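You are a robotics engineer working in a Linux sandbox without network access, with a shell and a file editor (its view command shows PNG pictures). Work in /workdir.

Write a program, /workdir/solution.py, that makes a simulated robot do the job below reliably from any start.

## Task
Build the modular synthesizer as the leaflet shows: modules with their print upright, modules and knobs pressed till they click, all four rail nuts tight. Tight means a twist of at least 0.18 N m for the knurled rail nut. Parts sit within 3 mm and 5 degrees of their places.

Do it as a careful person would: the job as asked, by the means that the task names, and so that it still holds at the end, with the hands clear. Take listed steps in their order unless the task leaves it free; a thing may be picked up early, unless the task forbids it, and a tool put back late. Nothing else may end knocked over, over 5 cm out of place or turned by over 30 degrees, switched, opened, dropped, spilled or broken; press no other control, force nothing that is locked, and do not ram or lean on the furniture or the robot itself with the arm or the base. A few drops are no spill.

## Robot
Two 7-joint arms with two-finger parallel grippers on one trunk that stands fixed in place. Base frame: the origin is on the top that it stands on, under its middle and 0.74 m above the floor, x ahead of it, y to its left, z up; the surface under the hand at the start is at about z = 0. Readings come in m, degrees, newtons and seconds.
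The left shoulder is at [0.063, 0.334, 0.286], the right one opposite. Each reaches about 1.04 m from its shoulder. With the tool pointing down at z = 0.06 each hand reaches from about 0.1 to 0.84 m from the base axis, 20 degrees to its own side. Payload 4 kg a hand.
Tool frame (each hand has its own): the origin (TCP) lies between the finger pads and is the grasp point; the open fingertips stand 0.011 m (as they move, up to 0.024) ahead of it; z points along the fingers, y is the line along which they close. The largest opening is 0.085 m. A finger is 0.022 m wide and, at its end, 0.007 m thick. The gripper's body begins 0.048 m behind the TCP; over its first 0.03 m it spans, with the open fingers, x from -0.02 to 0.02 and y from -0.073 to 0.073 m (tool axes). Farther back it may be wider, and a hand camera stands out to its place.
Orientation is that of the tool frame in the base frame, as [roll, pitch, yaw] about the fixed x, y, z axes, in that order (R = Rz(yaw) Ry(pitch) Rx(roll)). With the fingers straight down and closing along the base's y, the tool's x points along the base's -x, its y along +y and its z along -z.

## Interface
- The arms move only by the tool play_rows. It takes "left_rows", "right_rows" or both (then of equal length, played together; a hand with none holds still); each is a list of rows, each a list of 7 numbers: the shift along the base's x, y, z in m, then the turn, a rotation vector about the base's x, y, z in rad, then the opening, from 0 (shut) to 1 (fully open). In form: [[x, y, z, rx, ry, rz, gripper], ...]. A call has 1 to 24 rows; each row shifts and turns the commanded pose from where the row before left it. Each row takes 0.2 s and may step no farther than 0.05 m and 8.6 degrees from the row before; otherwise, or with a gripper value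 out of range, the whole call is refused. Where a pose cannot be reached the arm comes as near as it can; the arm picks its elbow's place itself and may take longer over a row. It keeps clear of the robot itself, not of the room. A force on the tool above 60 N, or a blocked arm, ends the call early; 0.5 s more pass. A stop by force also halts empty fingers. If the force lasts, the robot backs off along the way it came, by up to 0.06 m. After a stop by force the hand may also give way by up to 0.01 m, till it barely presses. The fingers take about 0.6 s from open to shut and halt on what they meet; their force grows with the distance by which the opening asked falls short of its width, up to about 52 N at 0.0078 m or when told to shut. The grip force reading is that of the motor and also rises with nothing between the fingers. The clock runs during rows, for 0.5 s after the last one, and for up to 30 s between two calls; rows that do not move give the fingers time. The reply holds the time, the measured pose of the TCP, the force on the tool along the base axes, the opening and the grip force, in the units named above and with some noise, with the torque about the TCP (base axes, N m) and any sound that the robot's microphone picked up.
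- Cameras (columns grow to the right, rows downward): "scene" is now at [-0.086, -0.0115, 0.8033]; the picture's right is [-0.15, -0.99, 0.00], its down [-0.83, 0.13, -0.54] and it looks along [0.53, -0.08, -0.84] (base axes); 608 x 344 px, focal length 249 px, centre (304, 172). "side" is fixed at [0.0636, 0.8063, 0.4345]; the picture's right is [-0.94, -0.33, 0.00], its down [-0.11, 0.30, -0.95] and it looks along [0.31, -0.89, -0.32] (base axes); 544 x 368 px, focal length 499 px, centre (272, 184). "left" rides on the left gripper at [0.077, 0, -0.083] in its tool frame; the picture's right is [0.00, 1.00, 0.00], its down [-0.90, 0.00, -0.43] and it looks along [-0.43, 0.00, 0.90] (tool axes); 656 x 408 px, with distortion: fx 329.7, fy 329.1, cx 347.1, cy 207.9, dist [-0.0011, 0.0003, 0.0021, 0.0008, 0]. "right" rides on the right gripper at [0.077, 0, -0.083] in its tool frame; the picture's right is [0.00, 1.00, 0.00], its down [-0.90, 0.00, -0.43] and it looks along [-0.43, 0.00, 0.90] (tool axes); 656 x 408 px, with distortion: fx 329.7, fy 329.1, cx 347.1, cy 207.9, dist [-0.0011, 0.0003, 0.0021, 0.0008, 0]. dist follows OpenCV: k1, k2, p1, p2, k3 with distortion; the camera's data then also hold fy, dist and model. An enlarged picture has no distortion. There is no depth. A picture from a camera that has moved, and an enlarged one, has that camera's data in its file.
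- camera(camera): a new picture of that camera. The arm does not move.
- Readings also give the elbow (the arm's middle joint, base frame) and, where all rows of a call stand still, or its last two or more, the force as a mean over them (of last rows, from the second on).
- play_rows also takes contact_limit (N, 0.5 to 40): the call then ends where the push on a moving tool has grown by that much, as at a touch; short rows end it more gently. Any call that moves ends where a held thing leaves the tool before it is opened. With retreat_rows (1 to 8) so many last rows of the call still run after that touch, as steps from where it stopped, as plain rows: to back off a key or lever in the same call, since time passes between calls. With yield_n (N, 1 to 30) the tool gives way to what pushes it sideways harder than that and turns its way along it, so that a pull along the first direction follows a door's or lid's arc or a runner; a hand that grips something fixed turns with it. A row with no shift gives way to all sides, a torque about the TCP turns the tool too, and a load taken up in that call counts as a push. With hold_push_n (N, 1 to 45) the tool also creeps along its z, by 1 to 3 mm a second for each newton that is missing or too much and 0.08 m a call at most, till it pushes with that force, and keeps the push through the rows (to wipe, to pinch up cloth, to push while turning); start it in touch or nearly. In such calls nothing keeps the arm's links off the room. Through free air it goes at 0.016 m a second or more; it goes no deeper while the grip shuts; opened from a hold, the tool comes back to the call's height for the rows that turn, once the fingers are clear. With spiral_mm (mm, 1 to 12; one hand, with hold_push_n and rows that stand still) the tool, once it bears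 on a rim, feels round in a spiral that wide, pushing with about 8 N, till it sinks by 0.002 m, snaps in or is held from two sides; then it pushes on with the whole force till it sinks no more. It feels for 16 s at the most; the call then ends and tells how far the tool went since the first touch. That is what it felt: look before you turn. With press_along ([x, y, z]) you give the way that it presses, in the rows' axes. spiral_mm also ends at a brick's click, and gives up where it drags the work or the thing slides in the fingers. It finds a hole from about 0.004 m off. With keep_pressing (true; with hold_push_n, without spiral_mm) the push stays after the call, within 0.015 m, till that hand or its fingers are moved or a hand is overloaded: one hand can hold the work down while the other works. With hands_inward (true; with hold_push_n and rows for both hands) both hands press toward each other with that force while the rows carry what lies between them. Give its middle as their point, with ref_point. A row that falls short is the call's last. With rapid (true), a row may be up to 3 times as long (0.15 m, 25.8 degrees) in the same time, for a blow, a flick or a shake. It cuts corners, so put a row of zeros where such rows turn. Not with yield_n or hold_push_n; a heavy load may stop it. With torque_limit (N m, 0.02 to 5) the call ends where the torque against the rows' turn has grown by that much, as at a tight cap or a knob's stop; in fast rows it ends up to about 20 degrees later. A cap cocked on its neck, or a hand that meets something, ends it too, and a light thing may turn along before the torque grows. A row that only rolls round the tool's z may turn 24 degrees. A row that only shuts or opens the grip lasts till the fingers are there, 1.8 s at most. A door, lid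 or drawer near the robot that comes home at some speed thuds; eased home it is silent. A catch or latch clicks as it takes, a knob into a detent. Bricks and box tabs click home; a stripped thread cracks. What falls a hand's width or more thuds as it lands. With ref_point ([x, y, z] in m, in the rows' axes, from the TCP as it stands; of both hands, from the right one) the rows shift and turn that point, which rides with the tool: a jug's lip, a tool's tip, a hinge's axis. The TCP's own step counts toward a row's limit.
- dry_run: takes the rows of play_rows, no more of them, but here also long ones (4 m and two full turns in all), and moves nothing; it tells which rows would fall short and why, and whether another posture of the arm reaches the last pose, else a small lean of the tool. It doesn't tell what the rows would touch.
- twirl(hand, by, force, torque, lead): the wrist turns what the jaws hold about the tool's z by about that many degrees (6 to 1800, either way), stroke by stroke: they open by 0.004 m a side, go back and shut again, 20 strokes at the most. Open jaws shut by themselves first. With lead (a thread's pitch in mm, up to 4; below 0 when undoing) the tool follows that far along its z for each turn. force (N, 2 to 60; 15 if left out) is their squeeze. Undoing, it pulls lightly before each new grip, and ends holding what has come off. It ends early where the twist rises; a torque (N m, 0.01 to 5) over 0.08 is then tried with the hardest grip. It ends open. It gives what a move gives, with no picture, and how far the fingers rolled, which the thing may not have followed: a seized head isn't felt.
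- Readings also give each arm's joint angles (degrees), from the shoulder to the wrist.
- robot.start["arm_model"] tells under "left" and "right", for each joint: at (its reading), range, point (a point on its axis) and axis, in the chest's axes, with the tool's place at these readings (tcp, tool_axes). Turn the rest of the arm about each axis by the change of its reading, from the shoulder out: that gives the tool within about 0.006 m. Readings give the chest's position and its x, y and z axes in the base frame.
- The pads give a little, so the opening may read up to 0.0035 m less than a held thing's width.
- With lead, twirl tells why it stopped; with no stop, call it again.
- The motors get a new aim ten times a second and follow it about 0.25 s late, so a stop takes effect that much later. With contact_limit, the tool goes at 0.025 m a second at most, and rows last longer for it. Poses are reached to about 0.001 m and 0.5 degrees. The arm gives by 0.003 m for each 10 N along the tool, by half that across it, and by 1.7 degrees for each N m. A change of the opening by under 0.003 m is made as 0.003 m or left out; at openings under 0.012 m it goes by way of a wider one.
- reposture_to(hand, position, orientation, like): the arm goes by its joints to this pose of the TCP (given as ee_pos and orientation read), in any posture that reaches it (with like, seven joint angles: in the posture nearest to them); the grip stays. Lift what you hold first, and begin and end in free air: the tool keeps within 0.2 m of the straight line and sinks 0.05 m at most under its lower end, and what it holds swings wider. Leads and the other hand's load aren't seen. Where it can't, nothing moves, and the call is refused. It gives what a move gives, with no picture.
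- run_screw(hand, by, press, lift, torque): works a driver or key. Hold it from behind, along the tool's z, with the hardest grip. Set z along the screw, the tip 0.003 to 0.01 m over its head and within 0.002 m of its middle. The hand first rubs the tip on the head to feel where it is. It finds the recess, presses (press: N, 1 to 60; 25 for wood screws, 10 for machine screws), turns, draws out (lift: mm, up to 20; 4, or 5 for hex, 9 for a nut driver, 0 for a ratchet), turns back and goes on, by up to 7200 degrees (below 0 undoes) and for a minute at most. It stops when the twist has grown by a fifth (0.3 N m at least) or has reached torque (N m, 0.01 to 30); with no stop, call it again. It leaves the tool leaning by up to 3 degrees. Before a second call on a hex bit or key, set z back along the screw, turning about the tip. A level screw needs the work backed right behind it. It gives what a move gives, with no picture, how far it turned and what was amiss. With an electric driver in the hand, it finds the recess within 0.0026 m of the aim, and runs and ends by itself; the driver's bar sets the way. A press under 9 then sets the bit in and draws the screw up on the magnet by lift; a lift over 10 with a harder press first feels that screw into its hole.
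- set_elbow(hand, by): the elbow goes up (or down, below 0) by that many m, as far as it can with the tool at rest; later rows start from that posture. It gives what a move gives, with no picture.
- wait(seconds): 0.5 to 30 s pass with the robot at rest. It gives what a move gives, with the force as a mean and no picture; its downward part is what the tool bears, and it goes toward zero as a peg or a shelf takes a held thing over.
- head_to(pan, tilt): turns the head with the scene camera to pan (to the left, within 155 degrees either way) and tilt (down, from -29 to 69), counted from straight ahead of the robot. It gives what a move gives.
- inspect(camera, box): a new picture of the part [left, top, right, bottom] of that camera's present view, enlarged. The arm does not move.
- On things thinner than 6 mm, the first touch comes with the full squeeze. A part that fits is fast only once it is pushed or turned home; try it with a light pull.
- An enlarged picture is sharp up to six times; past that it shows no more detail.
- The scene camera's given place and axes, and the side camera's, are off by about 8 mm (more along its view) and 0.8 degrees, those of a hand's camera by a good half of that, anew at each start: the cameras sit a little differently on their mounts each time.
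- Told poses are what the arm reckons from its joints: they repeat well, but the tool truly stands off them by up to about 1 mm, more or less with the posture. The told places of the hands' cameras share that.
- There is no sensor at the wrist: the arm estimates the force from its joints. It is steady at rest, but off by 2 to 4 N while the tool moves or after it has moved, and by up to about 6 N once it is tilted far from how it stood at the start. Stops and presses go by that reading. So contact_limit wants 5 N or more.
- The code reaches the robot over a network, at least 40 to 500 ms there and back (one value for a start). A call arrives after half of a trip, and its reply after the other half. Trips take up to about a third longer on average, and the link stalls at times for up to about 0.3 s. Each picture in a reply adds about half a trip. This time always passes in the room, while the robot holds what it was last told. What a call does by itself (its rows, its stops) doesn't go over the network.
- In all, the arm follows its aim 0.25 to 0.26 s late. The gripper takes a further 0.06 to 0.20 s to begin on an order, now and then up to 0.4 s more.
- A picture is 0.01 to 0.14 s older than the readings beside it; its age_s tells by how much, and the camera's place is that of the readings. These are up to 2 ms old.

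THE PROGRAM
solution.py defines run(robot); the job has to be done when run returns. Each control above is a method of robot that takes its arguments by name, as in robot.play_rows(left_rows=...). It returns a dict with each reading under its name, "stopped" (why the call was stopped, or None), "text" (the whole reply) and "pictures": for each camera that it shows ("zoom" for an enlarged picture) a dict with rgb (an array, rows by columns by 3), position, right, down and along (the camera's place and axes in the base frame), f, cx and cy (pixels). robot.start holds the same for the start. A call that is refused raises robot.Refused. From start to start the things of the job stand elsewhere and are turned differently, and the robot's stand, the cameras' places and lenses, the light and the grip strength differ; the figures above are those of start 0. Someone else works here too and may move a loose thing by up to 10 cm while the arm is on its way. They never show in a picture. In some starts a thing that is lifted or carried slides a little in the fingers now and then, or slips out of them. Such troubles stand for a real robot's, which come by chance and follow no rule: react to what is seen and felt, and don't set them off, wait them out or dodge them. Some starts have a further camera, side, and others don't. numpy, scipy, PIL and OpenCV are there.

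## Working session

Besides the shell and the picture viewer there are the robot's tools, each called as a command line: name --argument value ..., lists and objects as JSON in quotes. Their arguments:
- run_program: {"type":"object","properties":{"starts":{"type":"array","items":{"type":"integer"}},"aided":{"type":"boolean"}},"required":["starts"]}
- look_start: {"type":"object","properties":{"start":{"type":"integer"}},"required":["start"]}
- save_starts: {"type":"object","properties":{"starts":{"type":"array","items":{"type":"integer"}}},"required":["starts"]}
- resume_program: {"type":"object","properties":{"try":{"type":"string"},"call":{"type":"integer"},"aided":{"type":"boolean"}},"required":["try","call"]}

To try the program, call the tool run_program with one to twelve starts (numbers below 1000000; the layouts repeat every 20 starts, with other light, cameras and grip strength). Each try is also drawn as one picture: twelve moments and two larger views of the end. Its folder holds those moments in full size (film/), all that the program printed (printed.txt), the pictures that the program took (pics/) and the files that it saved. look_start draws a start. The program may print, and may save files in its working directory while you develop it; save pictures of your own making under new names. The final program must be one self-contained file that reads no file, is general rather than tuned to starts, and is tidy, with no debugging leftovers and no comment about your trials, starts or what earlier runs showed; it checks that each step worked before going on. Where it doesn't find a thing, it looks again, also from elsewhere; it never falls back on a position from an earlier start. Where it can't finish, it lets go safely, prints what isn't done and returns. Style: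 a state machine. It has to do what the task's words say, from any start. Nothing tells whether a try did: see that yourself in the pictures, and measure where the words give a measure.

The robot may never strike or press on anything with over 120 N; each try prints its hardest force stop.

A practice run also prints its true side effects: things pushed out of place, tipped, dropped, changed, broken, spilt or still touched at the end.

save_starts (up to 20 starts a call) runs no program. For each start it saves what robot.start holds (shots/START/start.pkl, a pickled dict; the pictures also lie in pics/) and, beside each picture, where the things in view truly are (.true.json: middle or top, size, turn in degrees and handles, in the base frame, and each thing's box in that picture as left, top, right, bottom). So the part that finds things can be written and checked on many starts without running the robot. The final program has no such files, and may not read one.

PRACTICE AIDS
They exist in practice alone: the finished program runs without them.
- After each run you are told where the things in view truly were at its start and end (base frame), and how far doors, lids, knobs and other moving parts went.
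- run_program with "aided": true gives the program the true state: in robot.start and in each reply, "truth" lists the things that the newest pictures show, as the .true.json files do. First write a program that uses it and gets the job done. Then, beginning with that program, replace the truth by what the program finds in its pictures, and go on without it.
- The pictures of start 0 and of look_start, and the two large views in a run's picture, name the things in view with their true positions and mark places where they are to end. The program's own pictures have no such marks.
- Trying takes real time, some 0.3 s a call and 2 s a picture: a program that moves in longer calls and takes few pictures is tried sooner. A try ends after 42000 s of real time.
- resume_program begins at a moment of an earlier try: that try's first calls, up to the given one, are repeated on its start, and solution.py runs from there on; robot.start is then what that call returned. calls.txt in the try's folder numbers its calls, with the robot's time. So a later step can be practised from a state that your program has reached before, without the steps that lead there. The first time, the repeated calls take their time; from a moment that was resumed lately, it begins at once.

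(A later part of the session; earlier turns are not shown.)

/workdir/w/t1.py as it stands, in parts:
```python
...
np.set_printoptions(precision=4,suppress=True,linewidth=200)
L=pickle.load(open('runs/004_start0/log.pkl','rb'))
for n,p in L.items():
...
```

```bash
cd /workdir; cat > src/a_geom.py <<'EOF'
"""Builds the modular synthesizer: five modules, two clamp rails, four rail nuts, eight knobs.

Lengths are in metres and angles in degrees. Poses are 4 x 4 matrices in the robot's base frame.
"""
import itertools

import cv2
import numpy as np
from scipy import ndimage
from scipy.optimize import least_squares
from scipy.spatial.transform import Rotation

# ---------------------------------------------------------------- geometry

X, Y, Z = np.eye(3)


def unit(v):
    v = np.asarray(v, float)
    return v / np.maximum(np.linalg.norm(v, axis=-1, keepdims=True), 1e-12)


def wrap(angle, period=360.0):
    return (angle + period / 2) % period - period / 2


def heading(v):
    return float(np.degrees(np.arctan2(v[1], v[0])))


def angle_between(a, b):
    return float(np.degrees(np.arccos(np.clip(unit(a) @ unit(b), -1, 1))))


def turn(axis, angle):
    return Rotation.from_rotvec(unit(axis) * np.radians(angle)).as_matrix()


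def frame(rotation=None, position=(0, 0, 0)):
    pose = np.eye(4)
    if rotation is not None:
        pose[:3, :3] = rotation
    pose[:3, 3] = position
    return pose


def flat(x, y, z=0.0, yaw=0.0):
    return frame(turn(Z, yaw), (x, y, z))


def nudge(six):
    """The small motion given by three shifts and a rotation vector (rad)."""
    return frame(Rotation.from_rotvec(six[3:]).as_matrix(), six[:3])


def shifted(pose, shift):
    return frame(pose[:3, :3], pose[:3, 3] + shift)


def inverse(pose):
    return frame(pose[:3, :3].T, -pose[:3, :3].T @ pose[:3, 3])


def apply(pose, points):
    return np.asarray(points, float) @ pose[:3, :3].T + pose[:3, 3]


def yaw_of(pose):
    return heading(pose[:3, 0])


def tilt_of(pose):
    return angle_between(pose[:3, 2], Z)


class Box:
    """A block between two corners, given in the frame `pose`."""

    def __init__(self, low, high, pose=None):
        self.low, self.high = np.minimum(low, high), np.maximum(low, high)
        self.pose = np.eye(4) if pose is None else pose

    def moved(self, pose):
        return Box(self.low, self.high, pose @ self.pose)

    def distance(self, points):
        """Distance of each point from the block, below zero inside."""
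        local = apply(inverse(self.pose), points)
        out = np.maximum(self.low - local, local - self.high)
        return np.linalg.norm(np.maximum(out, 0), axis=-1) + np.minimum(out.max(axis=-1), 0)

    def hides(self, eye, points):
        """Tells for each point whether the block lies between it and the eye."""
        back = inverse(self.pose)
        start = apply(back, eye)
        way = apply(back, points) - start
        way = np.where(np.abs(way) < 1e-9, 1e-9, way)
        a, b = (self.low - start) / way, (self.high - start) / way
        enter, leave = np.minimum(a, b).max(axis=-1), np.maximum(a, b).min(axis=-1)
        return (enter < leave) & (leave > 0) & (enter < 1 - 0.0012 / np.linalg.norm(way, axis=-1))

    def surface(self, spacing):
        """Points spread over the faces of the block."""
        ticks = [np.linspace(a, b, int(np.ceil((b - a) / spacing)) + 1) for a, b in zip(self.low, self.high)]
        grid = np.stack(np.meshgrid(*ticks), axis=-1).reshape(-1, 3)
        outer = np.any(np.isclose(grid, self.low) | np.isclose(grid, self.high), axis=1)
        return apply(self.pose, grid[outer])


def centred_box(half_x, half_y, bottom, top, x=0.0, y=0.0):
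    return Box((x - half_x, y - half_y, bottom), (x + half_x, y + half_y, top))

EOF
cat > src/b_view.py <<'EOF'

# ---------------------------------------------------------------- pictures


class View:
    """One picture with the place of its camera and the blocks that hide things from it."""

    def __init__(self, picture, pose, blockers=()):
        self.rgb = picture["rgb"].astype(np.float32) / 255
        self.height, self.width = self.rgb.shape[:2]
        self.focal = np.array([picture["f"], picture.get("fy", picture["f"])], float)
        self.centre = np.array([picture["cx"], picture["cy"]], float) - 0.5
        self.pose = pose
        self.blockers = list(blockers)

    @property
    def eye(self):
        return self.pose[:3, 3]

    def project(self, points, pose=None):
        local = apply(inverse(self.pose if pose is None else pose), points)
        return local[..., :2] / np.maximum(local[..., 2:], 1e-3) * self.focal + self.centre

    def ray(self, pixels):
        slope = (np.asarray(pixels, float) - self.centre) / self.focal
        return unit(np.concatenate([slope, np.ones_like(slope[..., :1])], axis=-1) @ self.pose[:3, :3].T)

    def on_plane(self, pixels, z):
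        ray = self.ray(pixels)
        return self.eye + ray * (z - self.eye[2]) / np.minimum(ray[..., 2:], -1e-3)

    def scale(self, point):
        """Pixels for each metre at that point."""
        return self.focal[0] / max((np.asarray(point) - self.eye) @ self.pose[:3, 2], 1e-3)

    def sees(self, points, blockers=(), margin=2):
        pixels = self.project(points)
        seen = np.all((pixels > margin) & (pixels < np.array([self.width, self.height]) - 1 - margin), axis=-1)
        for box in itertools.chain(self.blockers, blockers):
            seen &= ~box.hides(self.eye, points)
        return seen

    def sample(self, pixels, image=None):
        image = self.rgb if image is None else image
        pixels = np.asarray(pixels, np.float32)
        rows = pixels.reshape(-1, pixels.shape[-2], 2)
        values = cv2.remap(image, rows, None, cv2.INTER_LINEAR, borderMode=cv2.BORDER_REPLICATE)
        return values.reshape(pixels.shape[:-1] + image.shape[2:])

    def colours(self, points):
        return self.sample(self.project(points))


BRIGHT = np.array([1.0, 1.0, 1.0]) / 3
DARK = -BRIGHT
ANY = np.zeros(3)


class Edges:
    """Points on the edges of a part, each with its direction, its way out and the tint that lies inside."""

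    def __init__(self, points=(), along=(), outward=(), tint=()):
        self.points, self.along, self.outward, self.tint = (
            np.asarray(a, float).reshape(-1, 3) for a in (points, along, outward, tint))

    def __len__(self):
        return len(self.points)

    def __add__(self, other):
        return Edges(*(np.vstack([getattr(self, k), getattr(other, k)])
                       for k in ("points", "along", "outward", "tint")))

    def __getitem__(self, keep):
        return Edges(self.points[keep], self.along[keep], self.outward[keep], self.tint[keep])

    def moved(self, pose):
        rotation = pose[:3, :3].T
        return Edges(apply(pose, self.points), self.along @ rotation, self.outward @ rotation, self.tint)


def line(a, b, outward, tint, spacing=0.003):
    a, b = np.array(a, float), np.array(b, float)
    count = max(6, int(np.linalg.norm(b - a) / spacing))
    points = a + np.linspace(0.08, 0.92, count)[:, None] * (b - a)
    return Edges(points, [unit(b - a)] * count, [outward] * count, [tint] * count)


def circle(x, y, z, radius, tint, count=16):
    angles = np.arange(count) * 2 * np.pi / count
    outward = np.stack([np.cos(angles), np.sin(angles), 0 * angles], axis=1)
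    return Edges(np.array([x, y, z]) + radius * outward, np.cross(Z, outward), outward, [tint] * count)


def rectangle(x0, x1, y0, y1, z, tint, spacing=0.003):
    return (line((x0, y0, z), (x1, y0, z), -Y, tint, spacing) + line((x0, y1, z), (x1, y1, z), Y, tint, spacing)
            + line((x0, y0, z), (x0, y1, z), -X, tint, spacing) + line((x1, y0, z), (x1, y1, z), X, tint, spacing))


class Trace:
    """How much a picture looks like each of some edges, along short lines across them."""

    STEP = 0.5

    def __init__(self, view, edges, pose, reach):
        self.view, self.edges = view, edges
        placed = edges.moved(pose)
        self.base = view.project(placed.points)
        along = unit(view.project(placed.points + 1e-4 * placed.along) - self.base)
        normal = along[:, ::-1] * [1, -1]
        side = np.sum(normal * (view.project(placed.points + 1e-4 * placed.outward) - self.base), axis=1)
        self.normal = normal * np.where(side < 0, -1, 1)[:, None]
        self.scale = view.scale(placed.points.mean(axis=0))
        count = int(max(reach * self.scale, 2.5) / self.STEP) + 3
        self.offsets = np.arange(-count, count + 1) * self.STEP
        across = self.base[:, None] + self.offsets[None, :, None] * self.normal[:, None]
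        colours = np.mean([view.sample(across + k * along[:, None]) for k in (-1.5, -0.5, 0.5, 1.5)], axis=0)
        fall = -ndimage.gaussian_filter1d(colours, 1.6, axis=1, order=1, mode="nearest") / self.STEP
        plain = ~edges.tint.any(axis=1)
        strength = np.einsum("nkc,nc->nk", fall, edges.tint)
        strength[plain] = np.linalg.norm(fall[plain], axis=2) / np.sqrt(3)
        self.strength = np.maximum(strength, 0) / (colours.mean(axis=2) + 0.2)

    def offset_of(self, pixels):
        return np.sum((pixels - self.base) * self.normal, axis=-1)

    def support(self, offsets):
        """The mean likeness where the edges would lie at these offsets (one row for each guess)."""
        wide = ndimage.maximum_filter1d(self.strength, 5, axis=1)
        likeness = np.pad(wide / (wide + 0.08), ((0, 0), (1, 1)))
        index = np.clip(np.rint((offsets - self.offsets[0]) / self.STEP).astype(int) + 1, 0, len(self.offsets) + 1)
        return likeness[np.arange(len(self.edges)), index].mean(axis=-1)

    def peaks(self):
        """The offset of the best edge on each line, and whether there is one."""
        inner = self.strength[:, 1:-1]
        is_peak = (inner >= self.strength[:, :-2]) & (inner > self.strength[:, 2:])
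        nearness = 1 - 0.5 * (self.offsets[1:-1] / self.offsets[-1]) ** 2
        index = np.argmax(inner * is_peak * nearness, axis=1)
        rows = np.arange(len(index))
        before, top, after = (self.strength[rows, index + k] for k in range(3))
        found = is_peak[rows, index] & (top > 0.02)
        part = 0.5 * (before - after) / np.minimum(before - 2 * top + after, -1e-9)
        return self.offsets[index + 1] + self.STEP * np.clip(part, -1, 1), found


def traces_for(views, model, pose, reach, blockers=()):
    """Traces of the edges that each view shows of a model: a function from the eye's place to edges."""
    traces = []
    for view in views:
        edges = model(apply(inverse(pose), view.eye))
        edges = edges[view.sees(apply(pose, edges.points), blockers, margin=5)]
        if len(edges) >= 6:
            traces.append(Trace(view, edges, pose, reach))
    return traces


def search_pose(view, model, pose, reach, swing, blockers=()):
    """The level shift (up to reach) and turn (up to swing) that lays the model best on the picture."""
    points = model(apply(inverse(pose), view.eye)).points
    radius = np.linalg.norm(points[:, :2], axis=1).max()
    traces = traces_for([view], model, pose, 1.3 * reach + np.radians(swing) * radius, blockers)
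    if not traces:
        return pose
    trace = traces[0]
    step = max(reach / 12, 1.5 / trace.scale)
    shifts = np.arange(-int(reach / step), int(reach / step) + 1) * step
    angles = np.linspace(-swing, swing, 2 * int(np.ceil(np.radians(swing) * radius / step / 1.5)) + 1)
    guesses = np.array(list(itertools.product(shifts, shifts, angles)))

    def moved(guess):
        return frame(turn(Z, guess[2]) @ pose[:3, :3], pose[:3, 3] + [guess[0], guess[1], 0])

    slopes = np.array([trace.offset_of(view.project(apply(moved(small), trace.edges.points))) / small.sum()
                       for small in np.diag([1e-4, 1e-4, 0.05])])
    return moved(guesses[np.argmax(trace.support(guesses @ slopes))])


class Fit:
    """A fitted pose, the share of the expected edges that were found there, and how far it may be off."""

    def __init__(self, pose, share=0.0, doubt=np.inf):
        self.pose, self.share, self.doubt = pose, share, doubt


def robust(misses, width):
    return misses / (1 + (misses / width) ** 2) ** 0.45


def fit_pose(views, model, pose, slack, blockers=(), reaches=(0.002, 0.001, 0.0006)):
    """Moves a model till its edges lie on those of the pictures.

    slack: how far the pose may give along and about its own axes (three lengths, three angles).
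    """
    slack = np.maximum(np.concatenate([slack[:3], np.radians(slack[3:])]), 1e-7)
    change = np.zeros(6)
    for reach in reaches:
        traces = traces_for(views, model, pose @ nudge(change * slack), reach, blockers)
        if not traces:
            return Fit(pose)
        peaks = [trace.peaks() for trace in traces]

        def misses(change):
            placed = pose @ nudge(change * slack)
            return np.concatenate([(t.offset_of(t.view.project(apply(placed, t.edges.points))) - offsets)[found]
                                   for t, (offsets, found) in zip(traces, peaks)])

        width = max(0.7, 0.3 * reach * traces[0].scale)
        result = least_squares(lambda c: np.concatenate([robust(misses(c), width), c]), change, max_nfev=25)
        change = result.x
    close = np.abs(misses(change)) < max(1.2, 0.0003 * traces[0].scale)
    spread = np.sqrt(np.diag(np.linalg.inv(result.jac.T @ result.jac))) * slack
    return Fit(pose @ nudge(change * slack), close.sum() / sum(len(t.edges) for t in traces), spread[:2].max())

EOF
cat > w/util.py <<'EOF'
import pickle,sys,glob
for f in sorted(glob.glob('/workdir/src/[a-z]_*.py')): exec(compile(open(f).read(),f,'exec'))
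np.set_printoptions(precision=4,suppress=True,linewidth=200)
NOM=frame(np.array([[0,-.90283,-.43],[1,0,0],[0,-.43,.90283]]),(0.0769,0,-0.083))
def told(p): return frame(Rotation.from_matrix(np.array([p['right'],p['down'],p['along']]).T).as_matrix(),p['position'])
def draw(view,edges,img=None,k=2,col=(0,255,0)):
    if img is None: img=cv2.resize((view.rgb[:,:,::-1]*255).astype(np.uint8),None,fx=k,fy=k,interpolation=cv2.INTER_CUBIC)
    P=edges.points if hasattr(edges,'points') else edges
    for u in view.project(P): cv2.circle(img,(int((u[0]+.5)*k*16-8),int((u[1]+.5)*k*16-8)),16,col,-1,cv2.LINE_AA,4)
    return img
def grid(ims,cols,W=None,name='/workdir/w/a.png'):
    if W: ims=[cv2.resize(i,(W,int(W*i.shape[0]/i.shape[1])),interpolation=cv2.INTER_AREA) for i in ims]
    h=max(i.shape[0] for i in ims); w=max(i.shape[1] for i in ims)
    ims=[np.pad(i,((0,h-i.shape[0]),(0,w-i.shape[1]),(0,0))) for i in ims]
    while len(ims)%cols: ims.append(np.zeros_like(ims[0]))
    cv2.imwrite(name,np.vstack([np.hstack(ims[i:i+cols]) for i in range(0,len(ims),cols)]))
EOF
cat > w/t2.py <<'EOF'
exec(open('/workdir/w/util.py').read())
L=pickle.load(open('runs/004_start0/log.pkl','rb'))
GOLD=np.array([.7,.4,-.6])
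d0=dict(zr=.055,vo=.068,vi=.052,ur=.127,d1=-.066,d2=-.025,d3=.030,d4=.081,dt=.0014,zd=.053,zs=.081,us=.141,vs=.060,rs=.0021,zg=.024,gs=.002,gv=.03,g0=-.097,g1=-.046,g2=.002,g3=.055,g4=.104)
def case(d):
    e=rectangle(-d['ur'],d['ur'],d['vi'],d['vo'],d['zr'],BRIGHT,.005)+rectangle(-d['ur'],d['ur'],-d['vo'],-d['vi'],d['zr'],BRIGHT,.005)
    for k in ('d1','d2','d3','d4'):
        for s in (-1,1): e=e+line((d[k]+s*d['dt'],-.05,d['zd']),(d[k]+s*d['dt'],.05,d['zd']),s*X,BRIGHT,.008)
    for k in range(5):
        for s in (-1,1): e=e+line((d['g%d'%k]+s*(d['gs']+.0008),-.028,d['zg']),(d['g%d'%k]+s*(d['gs']+.0008),.028,d['zg']),s*X,GOLD,.008)
    return e
def case(d,_c=case,n=len(case(d0))):
    global line
    return _c(d)
import types
_line=line
def line(a,b,o,t,s=0.003):
    L_=np.linalg.norm(np.subtract(a,b)); return _line(a,b,o,t,L_/(40.5 if L_>.2 else 10.5))
C=flat(.35,-.15,0,-90)
fingers=lambda T:[Box((-.014,s*.038,-.05),(.014,s*.09,.014),T) for s in(-1,1)]
views={}
for n,p in L.items():
    if n.endswith('z'): views[n]=View(p,told(p),fingers(told(p)@inverse(NOM))); views[n].told=told(p)
e=case(d0)
for n,v in views.items():
    P=search_pose(v,lambda eye:e,C,.012,2); f=fit_pose([v],lambda eye:e,P,[.01,.01,.01,1,1,2],reaches=(.003,.002,.0015))
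    v.pose=C@inverse(f.pose)@v.told
    print(n,f.pose[:3,3],round(f.share,2))
keys=[k for k in d0 if k not in('zs','us','vs','rs','zr','gv')]; names=list(views)
x=np.zeros(len(keys)+12+6+6*len(names))
def unpack(x):
    d=dict(d0); 
    for i,k in enumerate(keys): d[k]=d0[k]+x[i]*1e-3
    o=len(keys); fix={'l':nudge(x[o:o+6]*1e-3),'r':nudge(x[o+6:o+12]*1e-3)}
    c={'l':C@nudge(np.r_[x[o+12:o+14],0,0,0,x[o+14]]*1e-3),'r':C@nudge(np.r_[x[o+15:o+17],0,0,0,x[o+17]]*1e-3)}
    per=x[o+18:].reshape(-1,6)
    return d,fix,c,per,{n:C@inverse(c[n[0]])@views[n].told@fix[n[0]]@nudge(per[i]*1e-3) for i,n in enumerate(names)}
for it,reach in enumerate((.002,.0015,.001,.0008)):
    d=unpack(x)[0]; e=case(d); T={}
    for n,v in views.items():
        keep=v.sees(apply(C,e.points),margin=5); t=Trace(v,e[keep],C,reach); T[n]=(keep,t)+t.peaks()
    def res(x):
        d,fix,c,per,poses=unpack(x); P=apply(C,case(d).points); r=[]
        for n,(keep,t,off,found) in T.items():
            m=(t.offset_of(views[n].project(P[keep],poses[n]))-off)[found]; r.append(robust(m,.7) if it else m*.3)
        return np.concatenate(r+[(per/[.2,.2,.2,.6,.6,.6]).ravel()*.7])
    R=least_squares(res,x,max_nfev=15); x=R.x; d,fix,c,per,poses=unpack(x)
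    for n in names: views[n].pose=poses[n]
    print(R.cost,np.median(abs(R.fun)))
print({k:round(v*1000,2) for k,v in d.items()}); print(x[len(keys):len(keys)+18].reshape(-1,6)); print(per.round(2))
pickle.dump((fix,poses,c),open('w/cal0.pkl','wb'))
grid([draw(views[n],case(d).moved(C)) for n in('right_180z','left_v0z')],1)
EOF
time python3 w/t2.py
```

```text
right_40z [ 0.3535 -0.152   0.0014] 0.6
right_90z [ 0.3534 -0.1489  0.0043] 0.66
right_180z [ 0.348  -0.145   0.0012] 0.68
right_270z [ 0.3456 -0.1506  0.0007] 0.52
right_v0z [ 0.346  -0.1497  0.001 ] 0.68
right_v1z [ 0.345  -0.1498  0.0021] 0.51
right_v2z [ 0.3483 -0.1455  0.0013] 0.6
right_v3z [ 0.3535 -0.1464  0.0025] 0.65
right_v4z [ 0.3545 -0.1485  0.0018] 0.65
left_40z [ 0.3458 -0.1505  0.0131] 0.52
left_90z [ 0.352  -0.1489  0.0068] 0.42
left_180z [ 0.3542 -0.1486  0.014 ] 0.54
left_270z [ 0.3534 -0.1511  0.0043] 0.4
left_v0z [ 0.3551 -0.1539  0.0016] 0.42
left_v1z [ 0.3574 -0.1483  0.0021] 0.39
left_v2z [ 0.352  -0.1457  0.0015] 0.36
left_v3z [ 0.3544 -0.1441  0.0022] 0.31
left_v4z [ 0.3541 -0.1504  0.0027] 0.41
961.2790395154558 0.3364593561031788
308.5013450775964 0.19537469718238043
152.24254656883747 0.16949415932007736
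152.43725296887965 0.16827561346984934
{'zr': 55.0, 'vo': np.float64(69.25), 'vi': np.float64(52.26), 'ur': np.float64(127.31), 'd1': np.float64(-66.01), 'd2': np.float64(-25.39), 'd3': np.float64(30.65), 'd4': np.float64(81.53), 'dt': np.float64(1.83), 'zd': np.float64(52.79), 'zs': 81.0, 'us': 141.0, 'vs': 60.0, 'rs': 2.1, 'zg': np.float64(28.67), 'gs': np.float64(2.44), 'gv': 30.0, 'g0': np.float64(-96.61), 'g1': np.float64(-45.7), 'g2': np.float64(2.63), 'g3': np.float64(56.07), 'g4': np.float64(104.39)}
[[-2.3163 -1.4519 13.8545  1.3911  5.3053  6.5592]
 [ 4.0774 -0.7323 -1.3291  1.7247 -0.1062  6.6111]
 [-1.583  -0.4933  0.0602 -0.8635 -0.1554 -0.0137]]
[[-0.13  0.03  0.01 -0.07 -0.41 -0.23]
 [ 0.05  0.08  0.2  -0.32  0.21  0.08]
 [ 0.    0.04  0.11 -0.15  0.1   0.04]
 [-0.12  0.05 -0.06 -0.36 -0.44  0.03]
 [-0.06 -0.05 -0.23  0.07 -0.16 -0.16]
 [ 0.09  0.02 -0.24  0.04  0.11  0.12]
 [ 0.19 -0.1   0.24  0.36  0.54  0.28]
 [-0.03 -0.17 -0.07  0.55  0.01 -0.24]
 [ 0.01  0.09  0.04 -0.12  0.04  0.07]
 [-0.11  0.04  0.14 -0.09 -0.4  -0.1 ]
 [ 0.1  -0.01  0.19 -0.05  0.25 -0.05]
 [-0.03  0.13  0.19 -0.35 -0.05  0.39]
 [ 0.    0.08  0.17 -0.44 -0.17  0.16]
 [-0.03 -0.14 -0.36  0.19 -0.04 -0.08]
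 [ 0.    0.11 -0.21 -0.18 -0.06 -0.05]
 [ 0.09 -0.15  0.01  0.4   0.35 -0.04]
 [-0.08 -0.12 -0.11  0.52  0.   -0.21]
 [ 0.04  0.04 -0.02  0.01  0.12 -0.02]]
real	0m20.631s
user	0m30.188s
sys	0m0.343s
```

View /workdir/w/a.png

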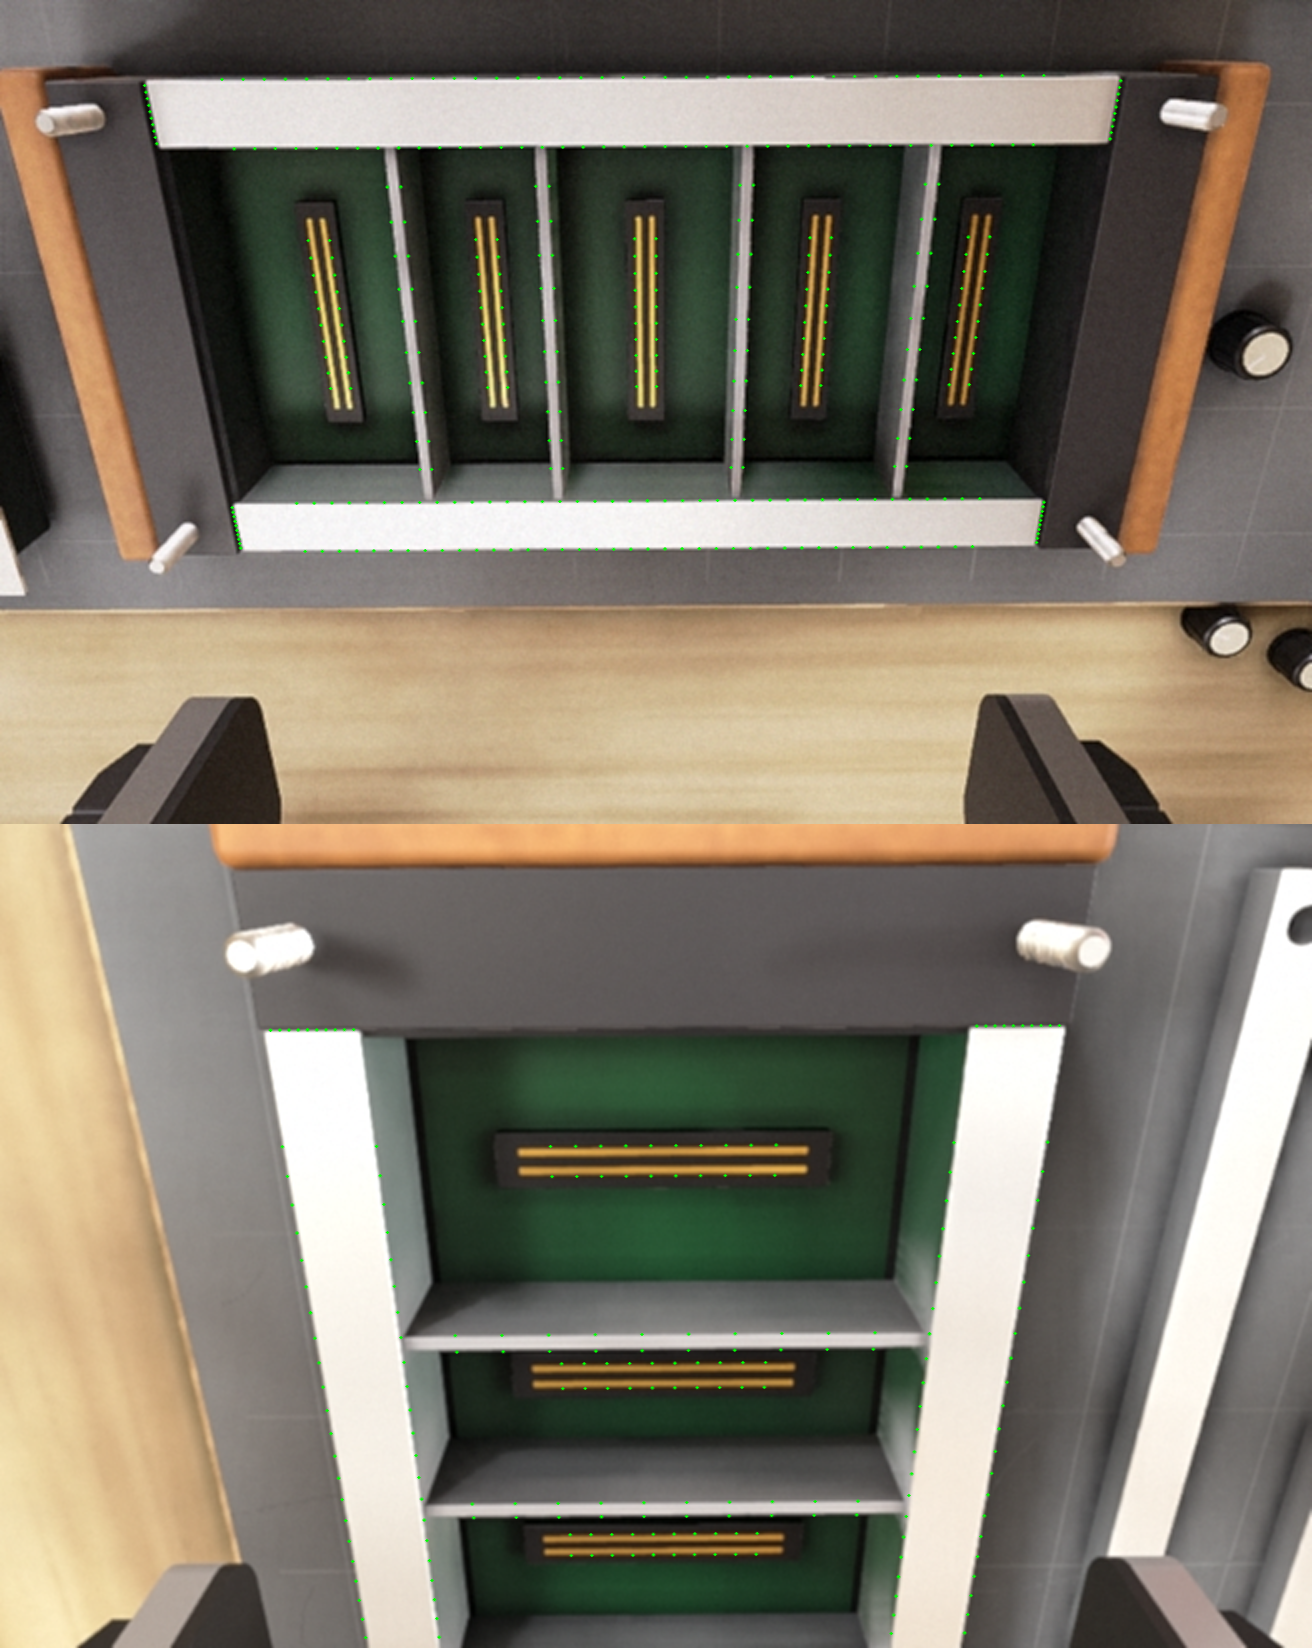

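```bash
cd /workdir; cat >> w/util.py <<'EOF'
def fit_dims(views,model,d0,free,pose=np.eye(4),reaches=(.002,.001,.0006),blockers=()):
    """model(d,eye)->Edges with constant count per view"""
    x=np.zeros(len(free))
    def D(x):
        d=dict(d0)
        for k,v in zip(free,x): d[k]=d0[k]+v*(1e-3 if not k.startswith('a') else 1)
        return d
    for reach in reaches:
        T=[]
        for v in views:
            eye=apply(inverse(pose),v.eye); e=model(D(x),eye); keep=v.sees(apply(pose,e.points),blockers,margin=5)
            if keep.sum()>3: t=Trace(v,e[keep],pose,reach); T.append((v,eye,keep,t)+t.peaks())
        def res(x): return np.concatenate([robust((t.offset_of(v.project(apply(pose,model(D(x),eye).points[keep])))-off)[found],max(.7,.3*reach*t.scale)) for v,eye,keep,t,off,found in T]+[x*.02])
        R=least_squares(res,x,max_nfev=30); x=R.x
    d=D(x); print({k:round(float(d[k])*(1000 if not k.startswith('a') else 1),2) for k in free},'med',round(np.median(abs(R.fun)),3),len(R.fun))
    return d
def ln(a,b,o,t,n=12): return line(a,b,o,t,np.linalg.norm(np.subtract(a,b))/(n+.5))
def rc(x0,x1,y0,y1,z,t): return ln((x0,y0,z),(x1,y0,z),-Y,t)+ln((x0,y1,z),(x1,y1,z),Y,t)+ln((x0,y0,z),(x0,y1,z),-X,t)+ln((x1,y0,z),(x1,y1,z),X,t)
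def rectify(view,pose,z,x0,x1,y0,y1,res=.0002):
    xs,ys=np.meshgrid(np.arange(x0,x1,res),np.arange(y1,y0,-res))
    im=(view.colours(apply(pose,np.stack([xs,ys,0*xs+z],-1)))[:,:,::-1]*255).astype(np.uint8).copy()
    for t in np.arange(np.ceil(x0*100),x1*100): c=int((t/100-x0)/res); cv2.line(im,(c,0),(c,8),(0,255,255)); cv2.putText(im,'%d'%(t*10),(c+2,18),0,.35,(0,255,255))
    for t in np.arange(np.ceil(y0*100),y1*100): c=int((y1-t/100)/res); cv2.line(im,(0,c),(8,c),(0,255,255)); cv2.putText(im,'%d'%(t*10),(10,c+4),0,.35,(0,255,255))
    return im
EOF
cat > w/t3.py <<'EOF'
exec(open('/workdir/w/util.py').read())
L=pickle.load(open('runs/004_start0/log.pkl','rb')); fix,poses,c=pickle.load(open('w/cal0.pkl','rb'))
C=flat(.35,-.15,0,-90)
fingers=lambda T:[Box((-.014,s*.038,-.05),(.014,s*.09,.014),T) for s in(-1,1)]
V=[View(L[n],poses[n],fingers(poses[n]@inverse(NOM@fix[n[0]]))) for n in poses]
def studs(d,eye):
    e=Edges()
    for su in(-1,1):
        for sv in (-1,1):
            c_=np.array([su*d['us']+d['ou'],sv*d['vs']+d['ov'],0]); w=unit((c_-eye)*[1,1,0]); s=np.cross(Z,w)
            for k in(-1,1): e=e+ln(c_+k*s*d['r']+[0,0,.062],c_+k*s*d['r']+[0,0,.078],k*s,BRIGHT,6)
            ci=circle(c_[0],c_[1],d['zs'],d['rt'],BRIGHT); e=e+ci
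    return e
fit_dims(V,studs,dict(us=.141,vs=.06,ou=0,ov=0,r=.003,zs=.081,rt=.002),['us','vs','ou','ov','r','zs','rt'],C,reaches=(.002,.0015,.001,.0006))
def rail(d,eye):
    P=flat(d['x'],d['y'],0,d['a'])
    return (rc(-d['l'],d['l'],-d['w'],d['w'],d['z'],BRIGHT)+circle(d['h'],0,d['z'],d['r'],DARK)+circle(-d['h'],0,d['z'],d['r'],DARK)).moved(P)
for x,a in((.475,-91),(.525,-89)): fit_dims(V,rail,dict(x=x,y=-.15,a=a,l=.151,w=.0075,z=.022,h=.141,r=.0038),list('xyalwzhr'),reaches=(.003,.002,.001))
WOOD=np.array([.8,0,-.8])
def cheek(d,eye):
    e=Edges()
    for s in(-1,1): e=e+ln((s*d['ui'],-.05,d['zi']),(s*d['ui'],.05,d['zi']),-s*X,WOOD)+ln((s*d['uo'],-.05,d['zo']),(s*d['uo'],.05,d['zo']),s*X,WOOD)
    return e
fit_dims(V,cheek,dict(ui=.154,uo=.166,zi=.057,zo=.058),['ui','uo','zi','zo'],C,reaches=(.003,.002,.001))
L3=pickle.load(open('runs/003_start0/log.pkl','rb'))
def v3(n):
    p=L3[n]; h=p['cam'][0]; return View(p,C@inverse(c[h])@told(p)@fix[h])
ims=[]
for n,(x,y,a,w) in dict(osc=(.507,.086,-24,.06),wob=(.342,.27,24,.04),fil=(.482,.277,-138,.055),env=(.485,-.385,-90,.05),out=(.32,.085,-90,.045)).items():
    m=lambda d,eye:rc(-d['w'],d['w'],-d['l'],d['l'],d['z'],ANY).moved(flat(d['x'],d['y'],0,d['a']))
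    d=fit_dims([v3(n)],m,dict(x=x,y=y,a=a,w=w/2,l=.064,z=.039),list('xyawz'),reaches=(.004,.002,.001))
    ims.append(rectify(v3(n),flat(d['x'],d['y'],0,d['a']),d['z'],-.033,.033,-.068,.068))
grid(ims,5)
EOF
time python3 w/t3.py
```

```text
{'us': 141.21, 'vs': 60.65, 'ou': 0.11, 'ov': -0.03, 'r': 3.27, 'zs': 80.52, 'rt': 2.1} med 0.313 1047
{'x': 475.44, 'y': -150.02, 'a': -90.72, 'l': 151.73, 'w': 7.84, 'z': 21.11, 'h': 141.42, 'r': 3.14} med 0.16 728
{'x': 525.14, 'y': -150.29, 'a': -89.3, 'l': 150.95, 'w': 7.88, 'z': 21.35, 'h': 141.29, 'r': 2.95} med 0.089 128
{'ui': 152.66, 'uo': 165.46, 'zi': 56.01, 'zo': 56.74} med 0.253 436
{'x': 507.59, 'y': 85.74, 'a': -24.31, 'w': 30.39, 'z': 39.15} med 0.058 53
{'x': 342.65, 'y': 270.14, 'a': 23.63, 'w': 20.25, 'z': 39.24} med 0.067 53
{'x': 482.71, 'y': 276.96, 'a': -138.25, 'w': 27.77, 'z': 39.0} med 0.117 53
{'x': 484.83, 'y': -386.51, 'a': -90.07, 'w': 25.18, 'z': 39.27} med 0.067 53
{'x': 320.3, 'y': 85.04, 'a': -90.03, 'w': 22.76, 'z': 39.57} med 0.042 47
real	0m7.718s
user	0m7.540s
sys	0m0.202s
```

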